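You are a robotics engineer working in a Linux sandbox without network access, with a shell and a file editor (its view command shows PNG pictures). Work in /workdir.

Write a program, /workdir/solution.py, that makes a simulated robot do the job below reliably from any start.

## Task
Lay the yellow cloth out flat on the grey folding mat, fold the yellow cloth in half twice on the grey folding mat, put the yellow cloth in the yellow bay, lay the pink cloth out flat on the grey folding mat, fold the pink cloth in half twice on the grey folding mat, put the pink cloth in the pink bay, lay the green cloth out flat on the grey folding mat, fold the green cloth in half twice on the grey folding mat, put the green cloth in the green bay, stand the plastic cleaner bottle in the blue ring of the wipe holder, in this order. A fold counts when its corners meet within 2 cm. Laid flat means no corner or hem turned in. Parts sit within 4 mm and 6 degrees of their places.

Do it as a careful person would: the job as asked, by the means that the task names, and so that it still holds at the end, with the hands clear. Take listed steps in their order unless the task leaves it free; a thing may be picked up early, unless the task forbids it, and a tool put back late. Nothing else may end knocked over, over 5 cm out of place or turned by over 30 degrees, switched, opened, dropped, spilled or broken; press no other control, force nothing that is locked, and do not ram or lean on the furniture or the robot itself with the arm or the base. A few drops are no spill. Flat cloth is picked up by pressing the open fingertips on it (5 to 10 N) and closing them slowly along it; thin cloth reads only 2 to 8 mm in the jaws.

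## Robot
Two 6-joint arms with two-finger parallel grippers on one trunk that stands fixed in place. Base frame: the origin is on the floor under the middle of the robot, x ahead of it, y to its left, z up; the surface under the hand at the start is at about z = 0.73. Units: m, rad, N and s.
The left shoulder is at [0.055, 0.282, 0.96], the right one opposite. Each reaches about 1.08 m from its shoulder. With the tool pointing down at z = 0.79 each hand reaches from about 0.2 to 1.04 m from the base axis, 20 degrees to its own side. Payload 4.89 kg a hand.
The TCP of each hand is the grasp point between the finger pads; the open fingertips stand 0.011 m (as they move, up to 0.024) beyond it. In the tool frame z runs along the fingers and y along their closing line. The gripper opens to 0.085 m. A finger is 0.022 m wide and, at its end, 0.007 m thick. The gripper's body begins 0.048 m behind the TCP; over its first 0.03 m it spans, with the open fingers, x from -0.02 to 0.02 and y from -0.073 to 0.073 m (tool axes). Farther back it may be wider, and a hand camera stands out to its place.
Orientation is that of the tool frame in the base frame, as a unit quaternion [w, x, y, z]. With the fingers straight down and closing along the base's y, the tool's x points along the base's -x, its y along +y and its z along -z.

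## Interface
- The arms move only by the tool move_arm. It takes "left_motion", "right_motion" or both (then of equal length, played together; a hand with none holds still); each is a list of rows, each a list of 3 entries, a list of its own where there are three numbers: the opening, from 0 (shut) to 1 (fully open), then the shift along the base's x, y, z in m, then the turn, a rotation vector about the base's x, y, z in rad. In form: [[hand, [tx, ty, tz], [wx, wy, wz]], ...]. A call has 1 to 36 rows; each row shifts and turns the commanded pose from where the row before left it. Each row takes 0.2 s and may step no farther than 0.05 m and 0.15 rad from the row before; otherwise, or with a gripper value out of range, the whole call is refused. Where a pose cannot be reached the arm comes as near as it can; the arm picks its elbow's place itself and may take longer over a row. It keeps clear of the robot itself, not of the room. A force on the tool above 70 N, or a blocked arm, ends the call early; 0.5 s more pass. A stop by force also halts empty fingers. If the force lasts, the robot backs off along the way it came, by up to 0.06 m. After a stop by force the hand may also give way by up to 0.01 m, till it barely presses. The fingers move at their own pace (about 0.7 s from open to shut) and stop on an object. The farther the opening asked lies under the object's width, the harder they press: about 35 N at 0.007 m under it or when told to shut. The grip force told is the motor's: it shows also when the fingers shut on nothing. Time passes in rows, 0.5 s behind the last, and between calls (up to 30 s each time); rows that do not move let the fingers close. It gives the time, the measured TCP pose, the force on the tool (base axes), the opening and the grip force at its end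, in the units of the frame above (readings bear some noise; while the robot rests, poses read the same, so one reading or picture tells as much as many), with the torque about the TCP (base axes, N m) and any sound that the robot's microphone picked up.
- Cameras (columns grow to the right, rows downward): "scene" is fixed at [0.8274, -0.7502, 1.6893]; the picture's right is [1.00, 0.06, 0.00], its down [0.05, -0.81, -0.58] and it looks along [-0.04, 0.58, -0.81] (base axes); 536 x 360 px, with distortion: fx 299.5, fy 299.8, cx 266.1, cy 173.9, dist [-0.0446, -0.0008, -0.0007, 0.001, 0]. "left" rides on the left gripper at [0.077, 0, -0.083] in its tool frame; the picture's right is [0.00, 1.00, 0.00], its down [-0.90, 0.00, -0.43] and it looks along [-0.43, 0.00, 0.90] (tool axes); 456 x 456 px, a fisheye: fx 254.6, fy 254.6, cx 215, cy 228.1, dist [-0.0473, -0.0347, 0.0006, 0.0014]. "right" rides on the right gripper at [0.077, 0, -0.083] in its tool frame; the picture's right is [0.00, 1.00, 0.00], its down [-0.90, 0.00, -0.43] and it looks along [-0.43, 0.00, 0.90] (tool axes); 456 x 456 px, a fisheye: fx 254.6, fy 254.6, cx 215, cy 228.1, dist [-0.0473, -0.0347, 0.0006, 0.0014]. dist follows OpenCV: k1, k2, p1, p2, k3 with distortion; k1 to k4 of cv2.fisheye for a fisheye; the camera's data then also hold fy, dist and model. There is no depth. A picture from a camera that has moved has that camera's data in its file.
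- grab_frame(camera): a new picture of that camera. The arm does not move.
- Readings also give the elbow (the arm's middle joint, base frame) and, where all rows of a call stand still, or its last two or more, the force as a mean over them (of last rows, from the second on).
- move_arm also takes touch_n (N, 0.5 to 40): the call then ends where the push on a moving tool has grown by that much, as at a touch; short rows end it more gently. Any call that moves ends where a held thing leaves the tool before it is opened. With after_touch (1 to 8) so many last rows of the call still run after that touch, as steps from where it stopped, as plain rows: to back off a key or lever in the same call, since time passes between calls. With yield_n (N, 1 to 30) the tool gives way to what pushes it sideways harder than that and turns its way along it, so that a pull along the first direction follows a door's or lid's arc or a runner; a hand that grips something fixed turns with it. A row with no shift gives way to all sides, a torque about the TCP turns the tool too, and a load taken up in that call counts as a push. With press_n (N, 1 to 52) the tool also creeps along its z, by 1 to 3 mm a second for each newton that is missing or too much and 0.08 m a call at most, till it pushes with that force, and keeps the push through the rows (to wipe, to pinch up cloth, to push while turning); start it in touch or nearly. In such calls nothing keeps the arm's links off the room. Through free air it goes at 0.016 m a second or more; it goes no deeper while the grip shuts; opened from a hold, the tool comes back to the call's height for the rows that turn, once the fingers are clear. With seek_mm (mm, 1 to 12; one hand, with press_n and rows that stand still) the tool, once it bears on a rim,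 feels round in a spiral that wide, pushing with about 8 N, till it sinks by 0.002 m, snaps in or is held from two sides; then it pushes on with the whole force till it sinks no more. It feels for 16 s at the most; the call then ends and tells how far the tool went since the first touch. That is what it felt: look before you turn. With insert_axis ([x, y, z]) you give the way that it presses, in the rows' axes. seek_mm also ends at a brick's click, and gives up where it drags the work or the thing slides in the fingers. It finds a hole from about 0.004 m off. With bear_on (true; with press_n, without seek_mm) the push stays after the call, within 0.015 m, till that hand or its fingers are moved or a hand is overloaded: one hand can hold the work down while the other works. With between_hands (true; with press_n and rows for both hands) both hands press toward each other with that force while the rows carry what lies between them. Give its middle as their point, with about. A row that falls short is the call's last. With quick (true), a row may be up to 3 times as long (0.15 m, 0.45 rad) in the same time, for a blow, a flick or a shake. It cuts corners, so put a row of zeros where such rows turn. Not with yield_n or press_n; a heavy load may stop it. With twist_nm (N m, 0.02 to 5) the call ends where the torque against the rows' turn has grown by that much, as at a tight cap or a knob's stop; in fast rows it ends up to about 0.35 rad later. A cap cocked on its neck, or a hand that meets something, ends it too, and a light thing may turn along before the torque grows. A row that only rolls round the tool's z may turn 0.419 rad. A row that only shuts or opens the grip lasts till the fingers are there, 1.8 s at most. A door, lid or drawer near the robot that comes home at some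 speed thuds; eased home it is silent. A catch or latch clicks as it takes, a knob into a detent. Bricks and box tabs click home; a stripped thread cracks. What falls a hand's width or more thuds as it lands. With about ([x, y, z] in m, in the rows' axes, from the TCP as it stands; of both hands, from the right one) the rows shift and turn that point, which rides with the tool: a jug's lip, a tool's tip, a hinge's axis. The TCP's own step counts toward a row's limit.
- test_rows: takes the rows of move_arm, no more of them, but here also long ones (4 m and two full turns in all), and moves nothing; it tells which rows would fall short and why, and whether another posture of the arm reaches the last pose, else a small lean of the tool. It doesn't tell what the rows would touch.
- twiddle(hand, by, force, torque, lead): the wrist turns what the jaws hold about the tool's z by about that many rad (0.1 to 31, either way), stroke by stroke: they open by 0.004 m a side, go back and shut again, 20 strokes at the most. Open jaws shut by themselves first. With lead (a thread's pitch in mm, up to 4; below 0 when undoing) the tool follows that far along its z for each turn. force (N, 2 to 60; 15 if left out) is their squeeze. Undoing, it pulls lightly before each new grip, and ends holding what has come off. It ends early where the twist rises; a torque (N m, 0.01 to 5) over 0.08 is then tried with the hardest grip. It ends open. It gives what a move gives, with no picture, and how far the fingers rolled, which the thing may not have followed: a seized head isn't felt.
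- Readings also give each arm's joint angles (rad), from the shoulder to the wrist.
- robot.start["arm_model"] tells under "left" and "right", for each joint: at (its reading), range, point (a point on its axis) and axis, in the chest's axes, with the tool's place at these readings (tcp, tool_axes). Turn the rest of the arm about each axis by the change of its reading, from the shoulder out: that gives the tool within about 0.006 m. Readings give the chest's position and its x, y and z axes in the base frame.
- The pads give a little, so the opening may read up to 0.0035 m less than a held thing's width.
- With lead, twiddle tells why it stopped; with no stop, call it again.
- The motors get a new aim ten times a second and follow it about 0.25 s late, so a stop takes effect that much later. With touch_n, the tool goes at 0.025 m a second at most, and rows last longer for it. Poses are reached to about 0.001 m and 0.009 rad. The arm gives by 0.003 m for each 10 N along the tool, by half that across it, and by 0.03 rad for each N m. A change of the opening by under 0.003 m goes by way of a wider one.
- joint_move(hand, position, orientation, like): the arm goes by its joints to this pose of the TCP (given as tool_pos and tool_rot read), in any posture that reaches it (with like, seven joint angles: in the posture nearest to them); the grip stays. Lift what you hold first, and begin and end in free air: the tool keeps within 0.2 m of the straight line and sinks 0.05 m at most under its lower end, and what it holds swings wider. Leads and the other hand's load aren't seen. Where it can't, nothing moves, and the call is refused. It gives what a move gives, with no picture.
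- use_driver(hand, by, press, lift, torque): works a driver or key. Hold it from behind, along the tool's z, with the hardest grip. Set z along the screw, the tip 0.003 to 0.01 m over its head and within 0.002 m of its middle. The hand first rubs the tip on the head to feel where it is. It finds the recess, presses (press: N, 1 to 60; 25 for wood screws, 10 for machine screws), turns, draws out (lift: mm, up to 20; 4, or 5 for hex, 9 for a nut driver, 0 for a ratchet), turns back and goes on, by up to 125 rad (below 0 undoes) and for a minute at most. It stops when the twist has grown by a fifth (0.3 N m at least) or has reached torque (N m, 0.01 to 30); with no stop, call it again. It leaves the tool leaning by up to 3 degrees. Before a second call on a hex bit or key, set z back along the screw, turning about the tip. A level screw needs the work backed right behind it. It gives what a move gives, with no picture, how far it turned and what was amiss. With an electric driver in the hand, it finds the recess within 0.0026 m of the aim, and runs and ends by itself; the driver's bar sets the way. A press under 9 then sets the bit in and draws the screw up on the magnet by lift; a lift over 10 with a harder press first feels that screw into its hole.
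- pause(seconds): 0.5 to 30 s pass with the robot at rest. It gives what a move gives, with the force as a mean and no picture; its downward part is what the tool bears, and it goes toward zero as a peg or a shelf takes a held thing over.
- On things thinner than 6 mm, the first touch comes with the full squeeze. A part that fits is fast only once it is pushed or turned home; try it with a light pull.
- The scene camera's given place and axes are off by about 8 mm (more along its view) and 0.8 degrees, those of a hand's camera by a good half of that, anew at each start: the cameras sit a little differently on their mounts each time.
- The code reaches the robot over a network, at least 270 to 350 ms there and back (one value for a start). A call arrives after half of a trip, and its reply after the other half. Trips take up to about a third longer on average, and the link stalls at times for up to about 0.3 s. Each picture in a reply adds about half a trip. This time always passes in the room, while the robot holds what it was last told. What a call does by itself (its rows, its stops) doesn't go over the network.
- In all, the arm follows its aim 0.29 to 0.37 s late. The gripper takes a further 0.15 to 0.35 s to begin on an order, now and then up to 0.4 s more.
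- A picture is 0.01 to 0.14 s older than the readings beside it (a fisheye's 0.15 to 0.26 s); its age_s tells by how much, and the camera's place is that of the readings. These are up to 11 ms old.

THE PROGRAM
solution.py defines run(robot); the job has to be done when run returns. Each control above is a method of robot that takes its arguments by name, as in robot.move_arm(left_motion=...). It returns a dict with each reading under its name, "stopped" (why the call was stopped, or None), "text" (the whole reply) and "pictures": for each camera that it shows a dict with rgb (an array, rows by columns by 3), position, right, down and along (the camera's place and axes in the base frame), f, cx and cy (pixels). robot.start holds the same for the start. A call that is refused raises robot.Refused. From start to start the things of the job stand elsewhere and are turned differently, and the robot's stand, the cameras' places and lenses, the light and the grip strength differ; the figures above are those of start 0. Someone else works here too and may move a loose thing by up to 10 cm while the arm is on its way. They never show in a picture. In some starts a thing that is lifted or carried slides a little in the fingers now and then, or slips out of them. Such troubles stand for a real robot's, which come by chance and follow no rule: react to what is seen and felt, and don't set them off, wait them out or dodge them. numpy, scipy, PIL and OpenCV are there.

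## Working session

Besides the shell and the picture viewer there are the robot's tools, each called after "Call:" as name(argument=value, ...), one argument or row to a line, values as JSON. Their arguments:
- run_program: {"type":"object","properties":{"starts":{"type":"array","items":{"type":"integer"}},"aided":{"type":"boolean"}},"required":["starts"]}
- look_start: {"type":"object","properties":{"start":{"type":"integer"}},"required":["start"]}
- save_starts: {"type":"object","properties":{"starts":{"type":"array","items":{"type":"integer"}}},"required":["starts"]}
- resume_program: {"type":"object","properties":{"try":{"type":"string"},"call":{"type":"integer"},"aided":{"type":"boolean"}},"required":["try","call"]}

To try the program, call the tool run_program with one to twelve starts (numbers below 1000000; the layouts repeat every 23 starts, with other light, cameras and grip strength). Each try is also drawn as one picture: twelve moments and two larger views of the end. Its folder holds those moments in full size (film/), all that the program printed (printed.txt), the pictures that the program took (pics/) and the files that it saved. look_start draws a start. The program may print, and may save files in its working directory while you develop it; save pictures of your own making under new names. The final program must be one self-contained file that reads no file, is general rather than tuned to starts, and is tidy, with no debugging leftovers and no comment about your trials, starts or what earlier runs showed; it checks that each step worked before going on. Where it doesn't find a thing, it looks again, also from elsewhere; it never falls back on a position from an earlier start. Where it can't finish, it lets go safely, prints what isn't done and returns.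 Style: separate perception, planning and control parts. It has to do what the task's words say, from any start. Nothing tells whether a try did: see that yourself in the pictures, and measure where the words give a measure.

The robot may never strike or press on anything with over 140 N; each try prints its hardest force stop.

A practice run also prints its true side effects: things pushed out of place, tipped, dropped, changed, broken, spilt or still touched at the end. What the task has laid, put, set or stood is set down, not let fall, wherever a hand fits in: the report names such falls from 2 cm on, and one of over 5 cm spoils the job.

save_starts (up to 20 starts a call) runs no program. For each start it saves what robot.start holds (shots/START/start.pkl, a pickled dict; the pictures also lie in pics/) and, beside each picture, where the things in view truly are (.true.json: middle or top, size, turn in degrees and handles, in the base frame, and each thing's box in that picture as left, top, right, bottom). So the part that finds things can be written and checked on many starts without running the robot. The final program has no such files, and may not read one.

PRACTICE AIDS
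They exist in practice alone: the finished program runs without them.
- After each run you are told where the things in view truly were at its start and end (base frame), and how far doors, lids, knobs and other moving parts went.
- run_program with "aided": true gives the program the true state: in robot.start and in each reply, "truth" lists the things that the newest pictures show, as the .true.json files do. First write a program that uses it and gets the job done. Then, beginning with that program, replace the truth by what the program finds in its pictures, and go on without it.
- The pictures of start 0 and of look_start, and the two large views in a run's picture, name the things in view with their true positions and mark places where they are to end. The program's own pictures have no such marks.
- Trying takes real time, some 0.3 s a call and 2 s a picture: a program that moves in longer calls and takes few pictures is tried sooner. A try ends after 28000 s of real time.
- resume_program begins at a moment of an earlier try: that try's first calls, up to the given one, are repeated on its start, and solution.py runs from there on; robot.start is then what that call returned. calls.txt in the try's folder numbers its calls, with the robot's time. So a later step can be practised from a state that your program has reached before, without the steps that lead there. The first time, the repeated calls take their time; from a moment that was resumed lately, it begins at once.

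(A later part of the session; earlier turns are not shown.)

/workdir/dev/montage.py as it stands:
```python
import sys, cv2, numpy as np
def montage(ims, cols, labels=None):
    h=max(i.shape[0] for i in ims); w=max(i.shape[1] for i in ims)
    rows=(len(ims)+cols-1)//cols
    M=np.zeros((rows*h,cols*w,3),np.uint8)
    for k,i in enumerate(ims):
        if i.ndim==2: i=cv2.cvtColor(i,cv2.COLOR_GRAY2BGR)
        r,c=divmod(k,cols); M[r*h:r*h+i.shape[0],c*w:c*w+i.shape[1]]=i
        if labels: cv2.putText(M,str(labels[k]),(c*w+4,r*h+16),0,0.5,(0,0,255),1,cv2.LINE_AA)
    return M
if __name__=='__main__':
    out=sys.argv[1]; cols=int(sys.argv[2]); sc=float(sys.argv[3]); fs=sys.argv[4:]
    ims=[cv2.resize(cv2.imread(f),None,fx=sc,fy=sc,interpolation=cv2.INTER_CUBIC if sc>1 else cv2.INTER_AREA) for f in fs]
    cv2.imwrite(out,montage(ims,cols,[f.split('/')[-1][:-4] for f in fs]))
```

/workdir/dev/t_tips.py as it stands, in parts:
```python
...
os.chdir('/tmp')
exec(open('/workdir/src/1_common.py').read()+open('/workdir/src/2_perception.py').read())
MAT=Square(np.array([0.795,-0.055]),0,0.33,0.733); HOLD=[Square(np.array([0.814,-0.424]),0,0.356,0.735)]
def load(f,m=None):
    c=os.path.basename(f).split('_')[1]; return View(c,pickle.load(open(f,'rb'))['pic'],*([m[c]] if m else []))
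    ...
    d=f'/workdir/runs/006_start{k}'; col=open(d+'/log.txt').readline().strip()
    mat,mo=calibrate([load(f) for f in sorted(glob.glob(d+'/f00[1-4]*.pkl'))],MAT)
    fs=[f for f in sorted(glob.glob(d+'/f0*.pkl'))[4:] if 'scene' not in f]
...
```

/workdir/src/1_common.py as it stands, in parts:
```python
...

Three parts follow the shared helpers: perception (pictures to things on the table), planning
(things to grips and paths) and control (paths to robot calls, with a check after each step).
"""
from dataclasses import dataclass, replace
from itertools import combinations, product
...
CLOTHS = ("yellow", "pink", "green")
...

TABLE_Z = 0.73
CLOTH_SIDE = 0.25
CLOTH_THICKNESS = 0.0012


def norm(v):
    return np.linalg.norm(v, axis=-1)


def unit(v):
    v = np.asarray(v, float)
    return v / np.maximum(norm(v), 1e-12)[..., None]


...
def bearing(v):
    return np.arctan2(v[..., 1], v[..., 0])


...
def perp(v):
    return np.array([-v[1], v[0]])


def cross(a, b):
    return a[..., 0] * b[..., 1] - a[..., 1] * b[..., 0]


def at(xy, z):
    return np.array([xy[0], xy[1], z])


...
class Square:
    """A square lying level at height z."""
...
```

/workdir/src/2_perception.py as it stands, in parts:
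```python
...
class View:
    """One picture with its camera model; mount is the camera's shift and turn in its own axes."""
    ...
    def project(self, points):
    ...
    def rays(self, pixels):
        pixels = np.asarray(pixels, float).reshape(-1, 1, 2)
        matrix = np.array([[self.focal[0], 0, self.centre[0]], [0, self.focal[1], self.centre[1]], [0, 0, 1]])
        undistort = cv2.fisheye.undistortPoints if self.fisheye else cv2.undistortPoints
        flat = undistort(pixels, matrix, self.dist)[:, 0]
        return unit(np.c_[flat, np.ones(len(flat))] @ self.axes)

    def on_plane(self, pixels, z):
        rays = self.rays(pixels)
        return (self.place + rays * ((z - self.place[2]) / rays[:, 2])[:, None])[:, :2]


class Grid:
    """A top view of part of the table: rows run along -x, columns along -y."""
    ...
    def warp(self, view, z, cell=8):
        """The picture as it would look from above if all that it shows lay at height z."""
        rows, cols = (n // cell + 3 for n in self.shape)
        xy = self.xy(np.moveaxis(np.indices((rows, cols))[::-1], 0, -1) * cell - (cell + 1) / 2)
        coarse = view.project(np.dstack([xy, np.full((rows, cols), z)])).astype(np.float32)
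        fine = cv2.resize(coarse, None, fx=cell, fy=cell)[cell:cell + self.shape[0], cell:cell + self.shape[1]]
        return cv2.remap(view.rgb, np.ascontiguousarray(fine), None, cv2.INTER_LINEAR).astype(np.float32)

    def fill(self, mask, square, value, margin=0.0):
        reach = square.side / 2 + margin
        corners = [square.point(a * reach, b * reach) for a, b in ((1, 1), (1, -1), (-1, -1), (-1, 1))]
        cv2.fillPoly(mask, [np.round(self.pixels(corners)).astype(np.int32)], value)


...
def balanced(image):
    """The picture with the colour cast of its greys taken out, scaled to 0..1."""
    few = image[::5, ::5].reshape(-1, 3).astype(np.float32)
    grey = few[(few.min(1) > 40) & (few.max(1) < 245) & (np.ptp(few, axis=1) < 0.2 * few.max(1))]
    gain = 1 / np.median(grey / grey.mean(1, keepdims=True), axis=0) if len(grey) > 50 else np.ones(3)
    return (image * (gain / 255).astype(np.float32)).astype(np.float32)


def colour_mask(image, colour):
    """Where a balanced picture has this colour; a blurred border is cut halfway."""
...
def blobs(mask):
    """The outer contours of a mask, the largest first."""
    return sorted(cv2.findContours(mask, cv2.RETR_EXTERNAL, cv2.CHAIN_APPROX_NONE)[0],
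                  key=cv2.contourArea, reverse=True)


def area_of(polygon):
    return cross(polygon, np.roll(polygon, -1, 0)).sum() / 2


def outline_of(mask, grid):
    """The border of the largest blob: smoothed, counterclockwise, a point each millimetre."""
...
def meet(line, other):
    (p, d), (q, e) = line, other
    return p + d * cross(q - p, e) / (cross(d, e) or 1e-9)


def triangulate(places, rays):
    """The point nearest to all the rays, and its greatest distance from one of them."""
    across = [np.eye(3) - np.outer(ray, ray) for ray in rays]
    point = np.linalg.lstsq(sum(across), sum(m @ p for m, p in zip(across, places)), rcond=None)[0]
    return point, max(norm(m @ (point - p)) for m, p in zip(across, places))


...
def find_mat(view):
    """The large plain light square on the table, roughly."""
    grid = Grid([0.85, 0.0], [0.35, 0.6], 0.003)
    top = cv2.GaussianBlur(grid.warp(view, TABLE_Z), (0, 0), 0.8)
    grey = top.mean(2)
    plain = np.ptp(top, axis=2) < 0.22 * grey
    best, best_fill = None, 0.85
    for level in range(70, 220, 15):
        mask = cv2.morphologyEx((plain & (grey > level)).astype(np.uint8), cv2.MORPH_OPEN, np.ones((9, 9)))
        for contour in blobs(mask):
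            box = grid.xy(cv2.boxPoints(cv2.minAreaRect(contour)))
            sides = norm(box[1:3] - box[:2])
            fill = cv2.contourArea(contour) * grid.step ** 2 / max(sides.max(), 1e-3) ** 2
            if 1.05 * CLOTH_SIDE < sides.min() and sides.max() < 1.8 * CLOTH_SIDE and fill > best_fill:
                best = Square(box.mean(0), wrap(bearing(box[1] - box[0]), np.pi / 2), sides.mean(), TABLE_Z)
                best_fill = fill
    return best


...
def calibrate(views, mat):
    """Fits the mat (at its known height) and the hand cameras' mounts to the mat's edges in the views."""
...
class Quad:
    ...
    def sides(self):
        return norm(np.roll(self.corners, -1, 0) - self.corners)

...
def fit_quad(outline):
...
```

View /workdir/start0/pics/000_scene.png

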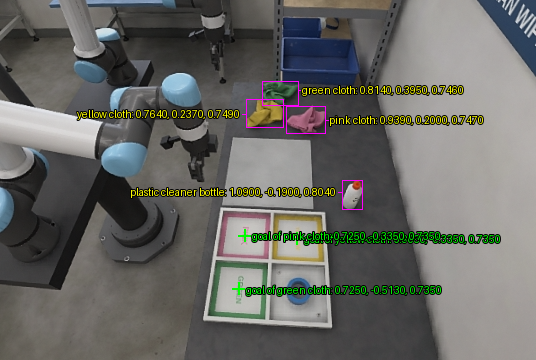

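View /workdir/view/m.png

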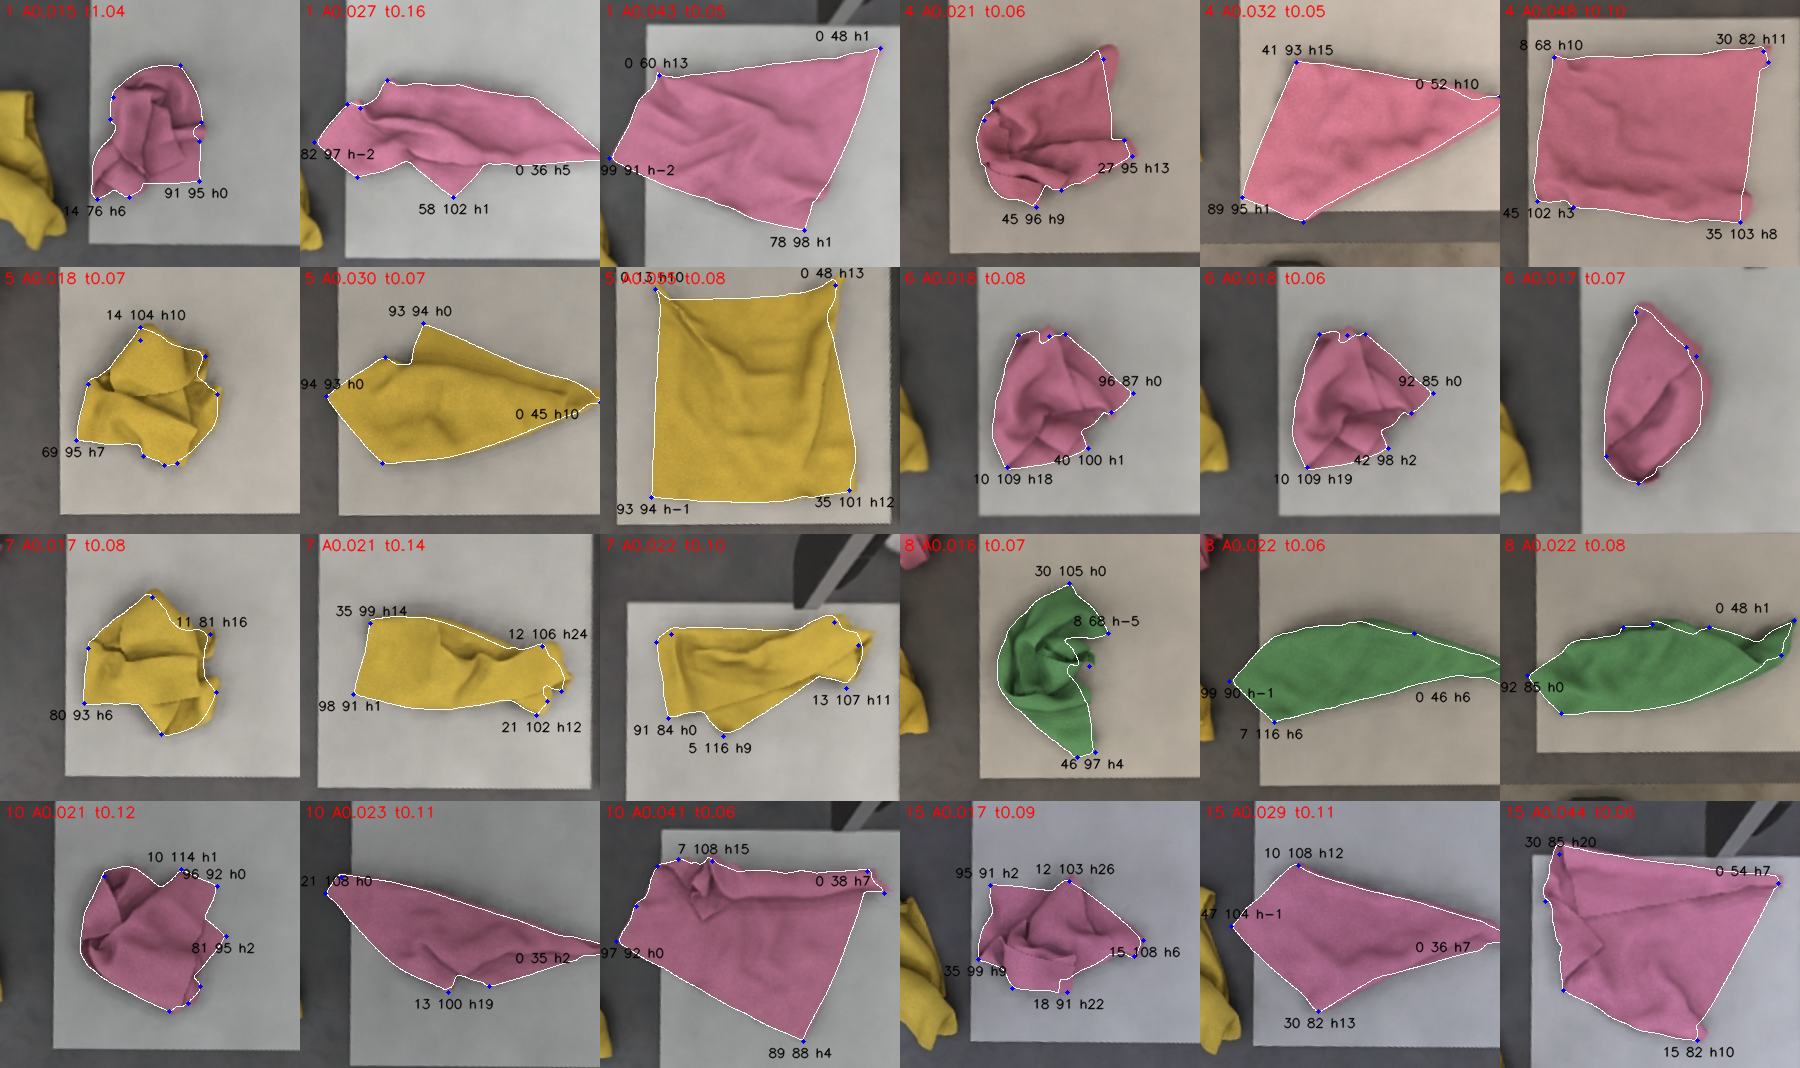

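```bash
cd /workdir && cat shots/0/pics/000_scene.true.json | head -c 3500; echo; cat runs/006_start1/log.txt | head -60
```

```text
{"time_s": 0.0, "things": [{"name": "yellow cloth", "centre": [0.764, 0.237, 0.749], "corners": [[0.835, 0.201, 0.754], [0.837, 0.264, 0.762], [0.718, 0.339, 0.739], [0.687, 0.171, 0.731]], "top_z": 0.782, "box": [246, 99, 283, 127]}, {"name": "grey folding mat", "top": [0.795, -0.055, 0.733], "size": [0.33, 0.33], "yaw": -90.0}, {"name": "yellow bay", "top": [0.903, -0.335, 0.735], "size": [0.166, 0.166], "yaw": -90.0}, {"name": "pink cloth", "centre": [0.939, 0.2, 0.747], "corners": [[0.938, 0.144, 0.736], [1.024, 0.224, 0.741], [1.032, 0.277, 0.739], [0.855, 0.202, 0.743]], "top_z": 0.784, "box": [286, 106, 325, 133]}, {"name": "pink bay", "top": [0.725, -0.335, 0.735], "size": [0.166, 0.166], "yaw": -90.0}, {"name": "green cloth", "centre": [0.814, 0.395, 0.746], "corners": [[0.843, 0.316, 0.745], [0.911, 0.451, 0.741], [0.742, 0.454, 0.732], [0.768, 0.334, 0.731]], "top_z": 0.782, "box": [262, 81, 298, 105]}, {"name": "green bay", "top": [0.725, -0.513, 0.735], "size": [0.166, 0.166], "yaw": -90.0}, {"name": "plastic cleaner bottle", "centre": [1.09, -0.19, 0.804], "size": [0.05, 0.05, 0.148], "yaw": 61.0, "tilt": 0, "foot_top_z": [0.73, 0.878], "box": [342, 180, 362, 209]}]}
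pink
t 1.8 real 2 rows 4 {'quick': True} []
     left [0.735, 0.1095, 1.0] err [-0.0, 0.0045, 0.0] F [0.7, 0.7, 0.0] gap 0.0849 0.1
     right [0.736, -0.2142, 0.9999] err [0.001, 0.0008, -0.0001] F [-0.2, -0.6, -0.3] gap 0.0853 0.1
look 1 left cal
look 2 right cal
t 5.1 real 11 rows 6 {'quick': True} []
     left [0.735, 0.0665, 0.9303] err [-0.0, 0.0015, 0.0003] F [-0.8, -1.2, 0.3] gap 0.0849 0.1
     right [0.736, -0.1755, 0.9289] err [0.001, -0.0005, -0.0011] F [0.3, -0.3, -0.4] gap 0.0853 0.0
look 3 left cal
look 4 right cal
t 8.9 real 25 rows 10 {} []
     left [0.9741, 0.1867, 0.7635] err [0.0007, 0.0032, -0.0001] F [-0.1, -0.1, 2.3] gap 0.0405 0.7
     right [0.8143, -0.1651, 0.9797] err [-0.0007, -0.0001, -0.0003] F [-0.1, -0.9, 1.3] gap 0.0853 0.1
t 11.3 real 46 rows 1 {} []
     left [0.9738, 0.1869, 0.7649] err [0.0004, 0.0034, 0.0013] F [0.3, -1.3, 4.8] gap 0.0072 23.8
t 14.8 real 80 rows 13 {} []
     left [0.7441, 0.0968, 0.9994] err [-0.0009, 0.0018, -0.0006] F [0.8, 0.1, 0.2] gap 0.0067 22.3
     right [0.6945, -0.4566, 0.977] err [-0.0005, -0.0016, -0.003] F [-0.4, -0.5, 0.9] gap 0.0853 0.0
t 19.8 real 122 rows 20 {} []
     left [0.7682, 0.0621, 0.7673] err [0.0032, -0.0029, 0.0023] F [-0.4, -4.1, 5.2] gap 0.0067 22.6
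t 24.1 real 142 rows 10 {} []
     left [0.7946, 0.056, 0.9792] err [-0.0004, 0.001, -0.0008] F [-0.4, -0.1, 0.1] gap 0.0851 0.0
     right [0.815, -0.1642, 0.9796] err [-0.0, 0.0008, -0.0004] F [0.4, -0.1, -0.3] gap 0.0853 0.1
look 5 left trail1
look 6 right trail1
t 28.8 real 154 rows 10 {} []
     right [0.7157, -0.008, 0.7598] err [-0.0012, -0.0006, 0.0001] F [0.3, -0.4, 0.9] gap 0.034 0.0
t 32.1 real 168 rows 5 {'press_n': 6} []
     right [0.7161, -0.0079, 0.7585] err [-0.0008, -0.0005, -0.0012] F [0.7, -0.3, 7.1] gap 0.0023 22.2
t 35.6 real 189 rows 8 {} []
     left [0.6977, 0.3946, 0.9768] err [0.0027, -0.0004, -0.0032] F [1.4, -0.2, -0.1] gap 0.0851 0.1
     right [0.717, -0.0049, 0.9557] err [0.0009, 0.003, -0.0007] F [0.0, -0.7, -0.4] gap 0.0023 22.3
t 40.5 real 229 rows 20 {} []
     right [0.7623, -0.1886, 0.7662] err [-0.0027, -0.0036, 0.0012] F [0.1, 0.1, 0.3] gap 0.0023 21.9
t 44.5 real 242 rows 11 {} []
     left [0.7949, 0.0536, 0.9754] err [-0.0001, -0.0014, -0.0046] F [-0.6, -0.6, -0.6] gap 0.0851 0.1
     right [0.8132, -0.1658, 0.9795] err [-0.0018, -0.0008, -0.0005] F [0.1, 0.6, 0.2] gap 0.0852 0.1
look 7 left trail2
look 8 right trail2
{'right': (array([ 0.75385578, -0.18816264]), array([-0.24098621, -0.97052854])), 'left': (array([0.82457691, 0.05473919]), array([0.96390143, 0.26625935]))}
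t 50.6 real 257 rows 13 {} []
     left [0.8244, 0.054, 0.7586] err [-0.0002, -0.0007, -0.0011] F [0.2, -1.3, 1.0] gap 0.0348 0.6
     right [0.7537, -0.1886, 0.7595] err [-0.0002, -0.0004, -0.0002] F [-0.3, 0.8, -0.3] gap 0.0342 0.0
t 59.0 real 301 rows 5 {'press_n': 6} []
     left [0.8244, 0.0546, 0.7596] err [-0.0002, -0.0001, -0.0001] F [-0.8, 1.7, 6.0] gap 0.0019 33.7
     right [0.7544, -0.1887, 0.7571] err [0.0005, -0.0005, -0.0026] F [-0.5, -1.5, 6.6] gap 0.0027 14.8
t 62.4 real 319 rows 8 {} []
     left [0.6982, 0.07, 1.0289] err [-0.0018, -0.0015, -0.0041] F [-0.9, 0.1, -0.8] gap 0.0019 33.6
     right [0.6979, -0.1844, 1.0322] err [-0.0021, -0.0029, -0.0008] F [1.3, 0.3, -0.5] gap 0.0027 14.7
t 64.4 real 326 rows 1 {'touch_n': 2.5} ["stopped in row 1 (left hand): the force on the tool changed by as much as was asked; the commanded pose now lies on the row's line, as far along as the tool got"]
     left [0.6982, 0.0859, 1.0288] err [-0.0018, -0.0256, -0.0042] F [0.8, -1.9, -0.7] gap 0.0019 34.0
     right [0.6984, -0.1995, 1.0315] err [-0.0016, 0.022, -0.0015] F [0.4, 2.0, -0.3] gap 0.0027 14.3
D 0.2854
look 9 scene held
t 68.2 real 342 rows 12 {} []
     left [0.894, 0.091, 0.7643] err [-0.001, 0.0033, 0.0013] F [0.2, -3.2, 0.1] gap 0.0019 33.8
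     right [0.8936, -0.1967, 0.7645] err [-0.0014, 0.001, 0.0015] F [0.4, 2.7, 0.3] gap 0.0027 14.8
t 72.8 real 351 rows 15 {} []
     left [0.7945, 0.0582, 0.9821] err [-0.0005, 0.0032, 0.0021] F [-0.2, -0.5, -1.3] gap 0.085 0.1
```

```bash
cd /workdir && cat > /tmp/a.py <<'E'
import sys,pickle,json,glob
sys.path.insert(0,'/workdir/dev')
from base import *
from montage import montage
for k in range(23):
    T={t['name']:t for t in json.load(open(f'shots/{k}/pics/000_scene.true.json'))['things']}
    b=T.get('plastic cleaner bottle')
    if b: 
        c=np.array(b['centre'][:2]); print(k,c,round(np.linalg.norm(c-[0.06,-0.42]),3),round(np.linalg.norm(c-[0.06,0.42]),3),end=' | ')
ims=[]
for f in ['runs/006_start1/f002_right_cal.pkl','runs/006_start1/f004_right_cal.pkl','runs/006_start1/f006_right_trail1.pkl','runs/006_start1/f001_left_cal.pkl','runs/006_start1/f003_left_cal.pkl','runs/006_start1/f005_left_trail1.pkl']:
    ims.append(cv2.resize(pickle.load(open(f,'rb'))['pic']['rgb'][...,::-1],None,fx=1.3,fy=1.3,interpolation=cv2.INTER_CUBIC))
cv2.imwrite('view/m.png',montage(ims,3,['']*6))
E
python3 /tmp/a.py
```

```text
0 [ 1.09 -0.19] 1.055 1.197 | 1 [ 1.058 -0.077] 1.055 1.115 | 2 [ 1.098 -0.3  ] 1.045 1.263 | 3 [ 1.048 -0.154] 1.023 1.143 | 4 [ 1.073 -0.264] 1.025 1.222 | 5 [ 1.033 -0.081] 1.03 1.094 | 6 [ 1.066 -0.302] 1.013 1.238 | 7 [ 1.047 -0.223] 1.006 1.178 | 8 [ 1.075 -0.225] 1.034 1.203 | 9 [ 1.048 -0.27 ] 0.999 1.205 | 10 [ 1.031 -0.02 ] 1.05 1.066 | 11 [ 1.068 -0.187] 1.035 1.177 | 12 [ 1.094 -0.24 ] 1.05 1.227 | 13 [ 1.056 -0.204] 1.019 1.175 | 14 [ 1.057 -0.088] 1.051 1.119 | 15 [ 1.064 -0.291] 1.012 1.23 | 16 [ 1.058 -0.107] 1.046 1.129 | 17 [ 1.103 -0.228] 1.061 1.228 | 18 [ 1.045 -0.179] 1.014 1.153 | 19 [ 1.084 -0.19 ] 1.05 1.192 | 20 [ 1.069 -0.321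] 1.014 1.252 | 21 [ 1.071 -0.153] 1.046 1.162 | 22 [ 1.052 -0.161] 1.025 1.15 | 
```

View /workdir/view/m.png

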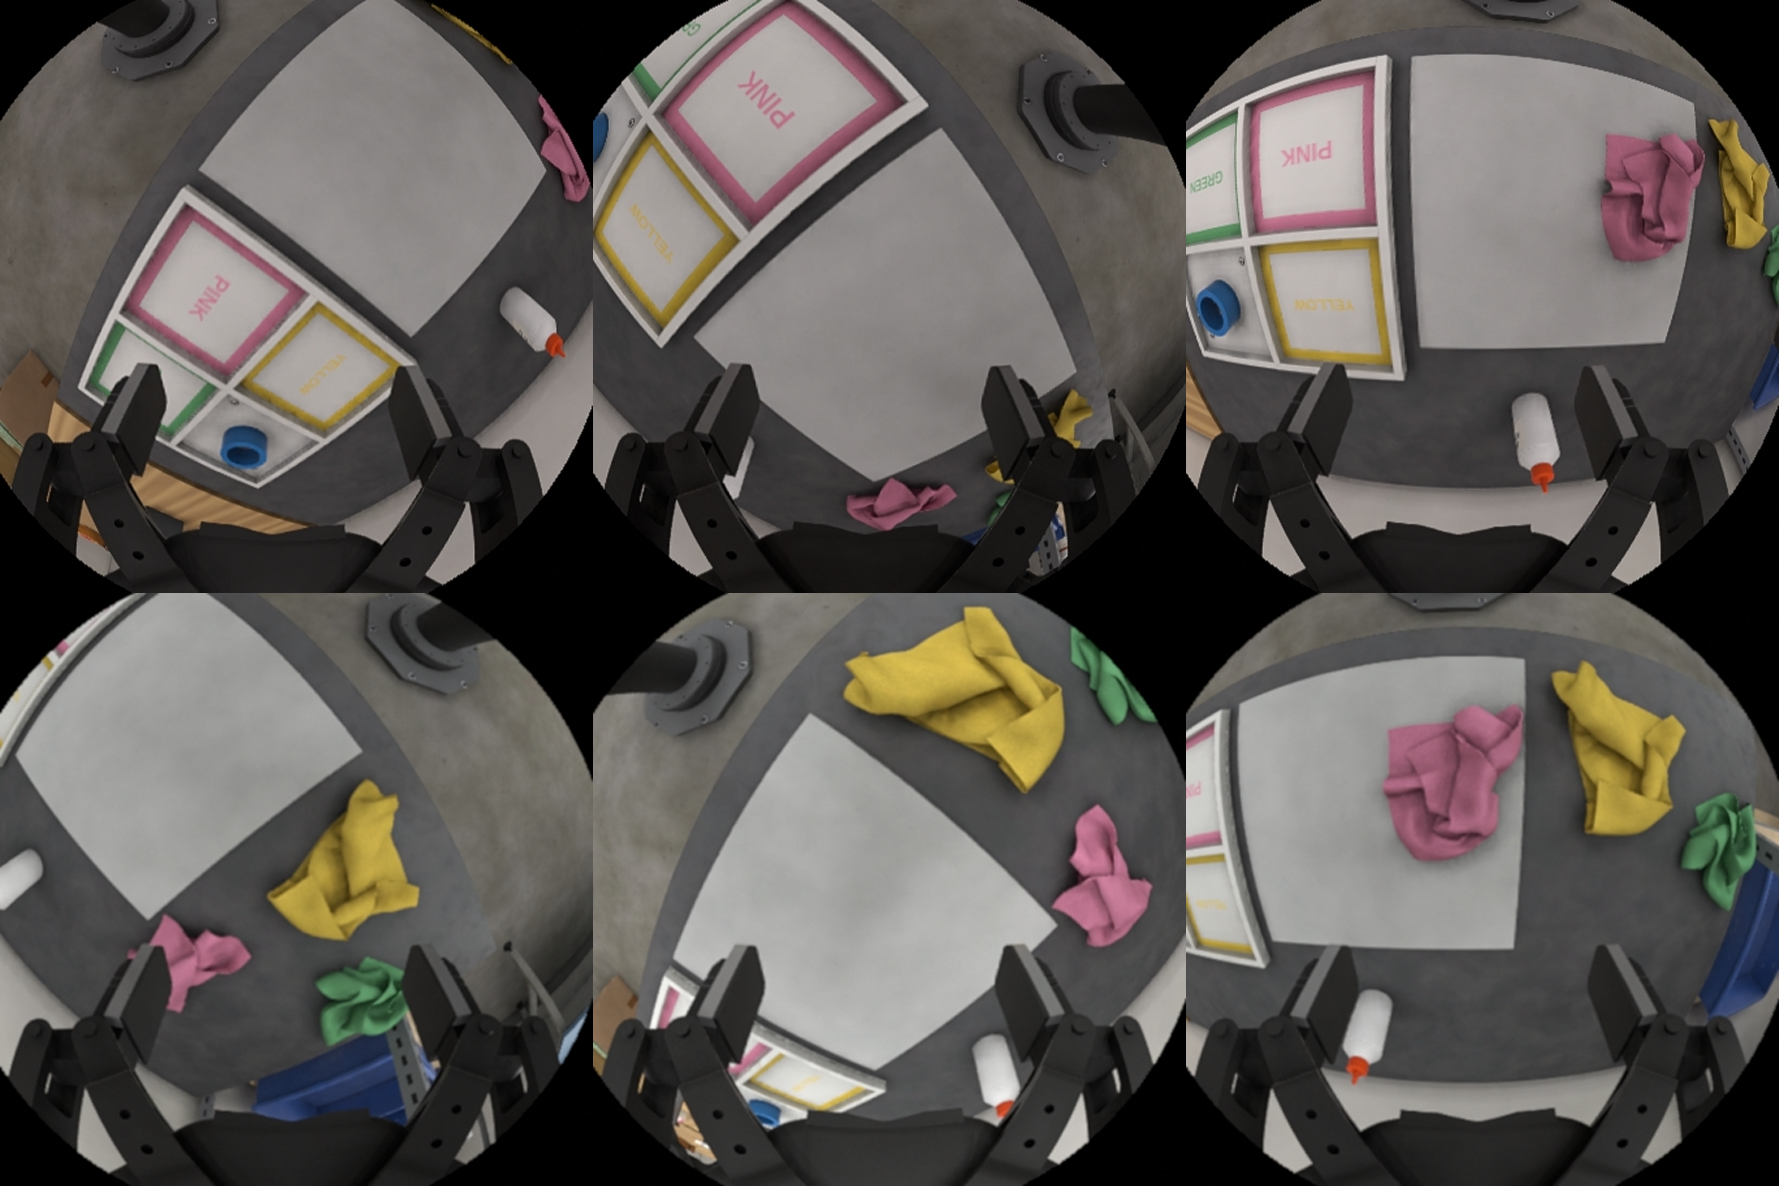

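```bash
cd /workdir && cat > /tmp/a.py <<'E'
import sys,glob,os
sys.path.insert(0,'/workdir/dev'); from montage import montage
os.chdir('/tmp')
exec(open('/workdir/src/1_common.py').read()+open('/workdir/src/2_perception.py').read())
MAT=Square(np.array([0.795,-0.055]),0,0.33,0.733)
def load(f,m=None):
    c=os.path.basename(f).split('_')[1]; return View(c,pickle.load(open(f,'rb'))['pic'],*([m[c]] if m else []))
d='/workdir/runs/006_start1'
mat,mo=calibrate([load(f) for f in sorted(glob.glob(d+'/f00[1-4]*.pkl'))],MAT)
V=[load(f,mo) for f in sorted(glob.glob(d+'/f00[1-6]*.pkl'))]
S=View('scene',pickle.load(open('/workdir/shots/0/start.pkl','rb'))['pictures']['scene'])
# post
print('post left', V[0].place, V[0].on_plane([[402/1.3,(1030-593)/1.3],[412/1.3,(1100-593)/1.3]],0.6))
print('post scene', S.place, S.on_plane([[277,10],[280,60]],0.6))
a=V[0].on_plane([[402/1.3,(1030-593)/1.3]],0.6)[0]; b=S.on_plane([[278.5,35]],0.6)[0]
print(meet((V[0].place[:2],unit(a-V[0].place[:2])),(S.place[:2],unit(b-S.place[:2]))))
def cyl(views,c0):
    R=[]
    for v in views:
        m=colour_mask(balanced(v.rgb),'blue'); p=v.project(at(c0,0.75))
        c=min([b for b in blobs(m) if cv2.contourArea(b)>50],key=lambda b:norm(b[:,0].mean(0)-p))[:,0].astype(float)
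        c+=0.5*unit(c-c.mean(0)); R.append((v,c))
    def f(x):
        o=[]
        for v,c in R:
            a=v.on_plane(c,0.735); b=v.on_plane(c,x[3]); t=np.clip(((x[:2]-a)*(b-a)).sum(1)/((b-a)**2).sum(1),0,1)
            o.append(norm(a+t[:,None]*(b-a)-x[:2])-x[2])
        return np.concatenate(o)
    r=least_squares(f,[*c0,0.03,0.76]); print('ring',r.x,np.std(r.fun))
cyl([V[1],V[5]],[0.903,-0.513])
ims=[]
G=Grid([0.814,-0.40],[0.2,0.2],0.0007); ims.append(G.warp(V[3],0.735).astype(np.uint8)[...,::-1]); 
ims.append(G.warp(V[5],0.765).astype(np.uint8)[...,::-1])
# bottle side view
v=V[5]; c=np.array([1.058,-0.077]); u=perp(unit(c-v.place[:2]))
r,q=np.indices((571,571)); P=np.dstack([c[0]+(q-285)*0.00035*u[0],c[1]+(q-285)*0.00035*u[1],0.9-r*0.00035])
im=cv2.remap(v.rgb,v.project(P).astype(np.float32),None,cv2.INTER_CUBIC)[...,::-1].copy()
for z in np.arange(0.73,0.9,0.02): y=int((0.9-z)/0.00035); cv2.line(im,(0,y),(180,y),(0,255,0)); cv2.putText(im,'%.2f'%z,(0,y-2),0,0.5,(0,255,0))
ims.append(im)
cv2.imwrite('/workdir/view/m.png',montage(ims,3,['']*3))
E
python3 /tmp/a.py
```

```text
post left [0.69183938 0.05318397 1.07725459] [[0.84426063 0.70567467]
 [0.99313728 1.17609964]]
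post scene [ 0.8274 -0.7502  1.6893] [[0.7657373  1.52714003]
 [0.81043912 0.88975046]]
[0.80274993 0.52797409]
ring [ 0.89972045 -0.5174441   0.03576955  0.77151084] 0.0011644921808813787
```

View /workdir/view/m.png

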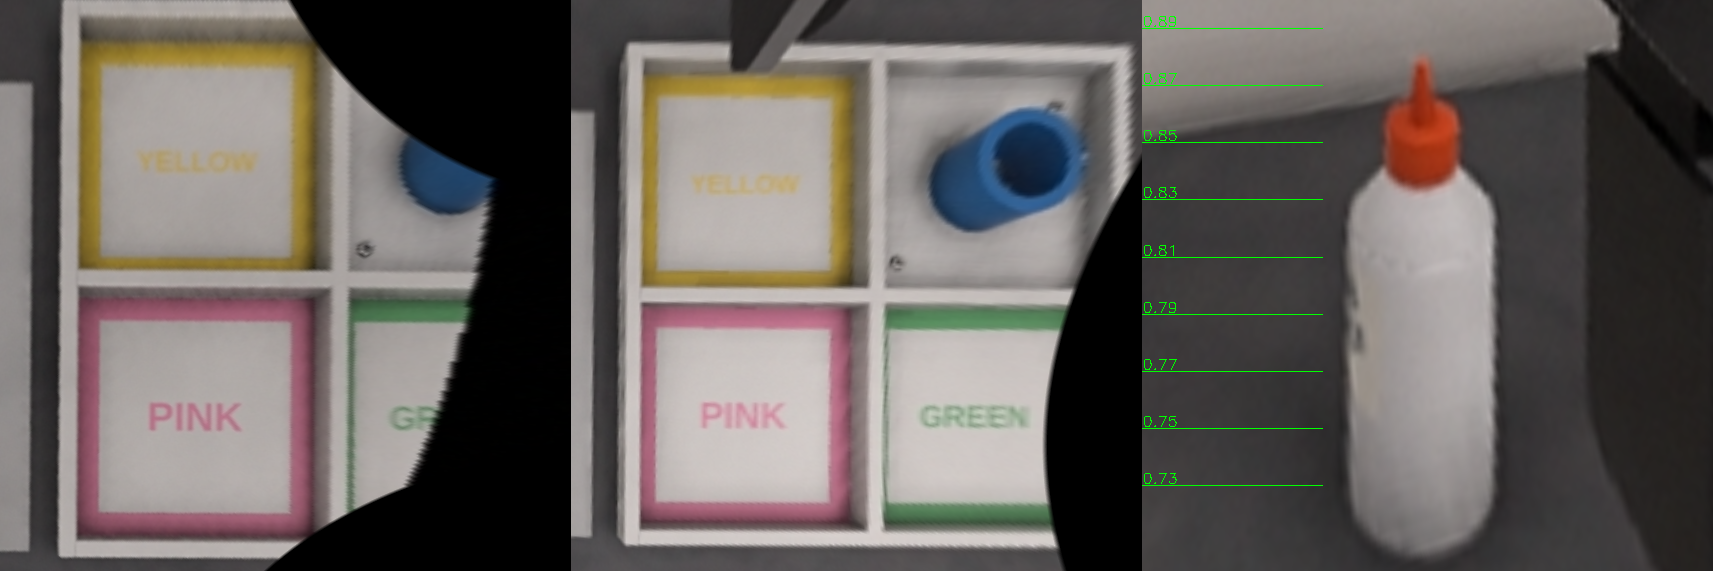

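```bash
cd /workdir && cat >> src/2_perception.py <<'E'


def spot_cloth(views, colour, hidden):
    """The middle of the largest patch of this colour on the table in any of the views."""
    grid = Grid(TABLE_MIDDLE, TABLE_HALF, 0.004)
    allowed = np.ones(grid.shape, np.uint8)
    for square in hidden:
        grid.fill(allowed, square, 0, 0.02)
    patches = []
    for view in views:
        mask = colour_mask(balanced(grid.warp(view, TABLE_Z + 0.01)), colour) & allowed
        patches += blobs(cv2.morphologyEx(mask, cv2.MORPH_OPEN, np.ones((5, 5))))[:1]
    patch = max(patches, key=cv2.contourArea, default=None)
    if patch is None or cv2.contourArea(patch) * grid.step ** 2 < 0.003:
        return None
    return grid.xy(patch[:, 0].mean(0))


# ---------------------------------------------------------------- the holder and the bottle

def find_bay(view, colour):
    """The square that a frame of this colour marks on the holder's floor."""
    grid = Grid(TABLE_MIDDLE, TABLE_HALF, 0.0015)
    mask = colour_mask(balanced(grid.warp(view, HOLDER_FLOOR_Z)), colour)
    count, labels, boxes, _ = cv2.connectedComponentsWithStats(1 - mask, connectivity=4)
    for label in range(1, count):
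        if 0.008 < boxes[label, cv2.CC_STAT_AREA] * grid.step ** 2 < 0.04:
            outline = outline_of((labels == label).astype(np.uint8), grid)
            quad = fit_quad(outline)
            if np.ptp(quad.sides) < 0.012 and quad.skew < 0.1 and quad.stray < 0.008:
                yaw = np.angle(np.exp(4j * bearing(quad.normals)).sum()) / 4
                return Square(quad.centre, yaw, quad.sides.mean() + 2 * BAY_FRAME, HOLDER_FLOOR_Z)
    return None


def coloured_blobs(view, colour):
    mask = colour_mask(balanced(view.rgb), colour)
    return [contour for contour in blobs(mask) if cv2.contourArea(contour) > 12]


@dataclass
class Ring:
    centre: np.ndarray
    radius: float           # outside
    top: float


def find_ring(views, near):
    """Fits an upright cylinder to the blue patch near a point, as all the views show it."""
    borders = []
    for view in views:
        for contour in coloured_blobs(view, "blue"):
            pixels = contour[:, 0].astype(float)
            xy = view.on_plane(pixels, HOLDER_FLOOR_Z + 0.02)
            if 0.002 < abs(area_of(xy)) < 0.012 and norm(xy.mean(0) - near) < 0.3:
                borders.append((view, pixels + 0.5 * unit(pixels - pixels.mean(0)), xy.mean(0)))
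                break
    if not borders:
        return None
    feet = np.vstack([view.on_plane(pixels, HOLDER_FLOOR_Z) for view, pixels, _ in borders])
    slopes = np.vstack([view.on_plane(pixels, HOLDER_FLOOR_Z + 1) for view, pixels, _ in borders]) - feet

    def misfit(x):
        rise = np.clip(((x[:2] - feet) * slopes).sum(1) / (slopes ** 2).sum(1), 0, x[3])
        return norm(feet + rise[:, None] * slopes - x[:2]) - x[2]

    fit = least_squares(misfit, [*borders[0][2], 0.035, 0.03], loss="soft_l1", f_scale=0.001)
    return Ring(fit.x[:2], fit.x[2], HOLDER_FLOOR_Z + fit.x[3]) if np.median(np.abs(fit.fun)) < 0.003 else None


def find_cap(views):
    """The middle of the bottle's orange cap, from the two views that place it best."""
    sights = []
    for view in views:
        for contour in coloured_blobs(view, "orange")[:8]:
            moments = cv2.moments(contour)
            middle = np.array([moments["m10"], moments["m01"]]) / moments["m00"]
            width = np.sqrt(moments["m00"] + len(contour) / 2) / view.focal[0]
            sights.append((view, view.rays(middle)[0], width))
    best, least = None, np.inf
    for pair in combinations(sights, 2):
        (a, ray_a, _), (b, ray_b, _) = pair
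        parallax = norm(np.cross(ray_a, ray_b))
        if a is b or parallax < 0.2:
            continue
        point, miss = triangulate([a.place, b.place], [ray_a, ray_b])
        widths = [width * (point - view.place) @ ray for view, ray, width in pair]
        on_table = (np.abs(point[:2] - TABLE_MIDDLE) < TABLE_HALF).all() and -0.01 < point[2] - TABLE_Z < 0.22
        if on_table and miss < 0.015 and 0.016 < min(widths) and max(widths) < 0.04:
            doubt = (miss + 0.004 * sum(norm(point - view.place) for view in (a, b))) / parallax
            if doubt < least:
                best, least = point, doubt
    return best
E
python3 - <<'E'
p='/workdir/src/1_common.py'; s=open(p).read()
s=s.replace('''TABLE_Z = 0.73
''','''TABLE_Z = 0.73
TABLE_MIDDLE, TABLE_HALF = np.array([0.9, -0.12]), np.array([0.33, 0.66])     # the part that is searched
MAT_Z = TABLE_Z + 0.003
HOLDER_FLOOR_Z = TABLE_Z + 0.005
HOLDER_WALL = 0.025
BAY_FRAME = 0.015
BOTTLE_WIDTH = 0.05
CAP_HEIGHT = 0.122          # of the cap's middle over the bottle's foot
''')
s=s.replace("from dataclasses import dataclass, replace","from dataclasses import dataclass, field, replace")
open(p,'w').write(s)
p='/workdir/src/2_perception.py'; s=open(p).read()
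s=s.replace("grid = Grid([0.85, 0.0], [0.35, 0.6], 0.003)","grid = Grid(TABLE_MIDDLE, TABLE_HALF, 0.003)").replace("sides.mean(), TABLE_Z)","sides.mean(), MAT_Z)")
open(p,'w').write(s)
E
cat > dev/t_hold.py <<'E'
import sys,glob,os,json
os.chdir('/tmp')
exec(open('/workdir/src/1_common.py').read()+open('/workdir/src/2_perception.py').read())
def load(f,m=None):
    c=os.path.basename(f).split('_')[1]; return View(c,pickle.load(open(f,'rb'))['pic'],*([m[c]] if m else []))
TB={'yellow':[0.903,-0.335],'pink':[0.725,-0.335],'green':[0.725,-0.513]}
for k in (0,1,2,3,4,5,6,7,8,10,11,15):
    d=f'/workdir/runs/006_start{k}'
    V=[load(f) for f in sorted(glob.glob(d+'/f00[1-4]*.pkl'))]
    S=View('scene',pickle.load(open(f'/workdir/shots/{k}/start.pkl','rb'))['pictures']['scene'])
    T={t['name']:t for t in json.load(open(f'/workdir/shots/{k}/pics/000_scene.true.json'))['things']}
    m=[find_mat(v) for v in V+[S]]
    mat,mo=calibrate(V,[x for x in m if x][0])
    t=time.time()
    B={c:[find_bay(v,c) for v in (V[1],V[3],S)] for c in CLOTHS}
    r=find_ring([V[1]],np.array([0.78,-0.4])); cap=find_cap(V+[S])
    print(k,''.join('1' if x else '0' for x in m),[[('%.0f'%(1000*norm(b.centre-TB[c])) if b else '-') for b in B[c]] for c in CLOTHS], 'ring',r and np.round(r.centre,3),'cap',None if cap is None else np.round(1000*(cap-at(T['plastic cleaner bottle']['centre'],0.73))),
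      [None if s is None else int(1000*norm(s-T[c+' cloth']['centre'][:2])) for c in CLOTHS for s in [spot_cloth([V[0],V[2]],c,[Square(np.array(v),0,.166,0) for v in TB.values()])]],round(time.time()-t,1))
E
python3 dev/t_hold.py
```

```text
0 11111 [['2', '2', '6'], ['2', '2', '3'], ['-', '-', '4']] ring [ 0.907 -0.513] cap [  3.   6. 124.] [14, 27, 18] 3.3
1 11111 [['4', '3', '-'], ['4', '3', '10'], ['-', '-', '10']] ring [ 0.9   -0.518] cap [  0.  -1. 126.] [10, 2, 15] 0.8
2 11111 [['4', '4', '-'], ['3', '3', '-'], ['-', '-', '9']] ring [ 0.904 -0.511] cap None [15, 16, 16] 0.5
3 11111 [['-', '3', '5'], ['3', '3', '6'], ['-', '-', '3']] ring [ 0.908 -0.516] cap [  6.  -0. 119.] [3, 32, 16] 0.8
4 11111 [['3', '3', '36'], ['2', '3', '39'], ['-', '-', '36']] ring [ 0.906 -0.513] cap None [15, 20, 17] 0.7
5 11111 [['2', '2', '8'], ['2', '2', '8'], ['-', '-', '7']] ring [ 0.906 -0.514] cap [ -2.   3. 127.] [15, 16, 17] 1.1
6 11111 [['2', '3', '17'], ['2', '3', '18'], ['-', '-', '13']] ring [ 0.907 -0.513] cap None [14, 14, 16] 0.6
7 11111 [['4', '4', '8'], ['3', '3', '9'], ['-', '-', '7']] ring [ 0.9   -0.516] cap [  6.  -1. 119.] [14, 17, 14] 0.6
8 11111 [['2', '3', '8'], ['2', '3', '7'], ['-', '-', '6']] ring [ 0.906 -0.515] cap [-13.   0. 129.] [15, 23, 17] 0.5
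10 11111 [['4', '3', '13'], ['4', '3', '16'], ['-', '-', '12']] ring [ 0.9   -0.519] cap [  2.  -2. 123.] [15, 14, 15] 0.7
11 11111 [['-', '3', '24'], ['3', '3', '24'], ['-', '-', '23']] ring [ 0.901 -0.513] cap [  9.  -5. 110.] [15, 11, 14] 0.7
15 11111 [['4', '4', '9'], ['4', '3', '8'], ['-', '-', '9']] ring [ 0.899 -0.517] cap None [20, 21, 14] 1.0
```

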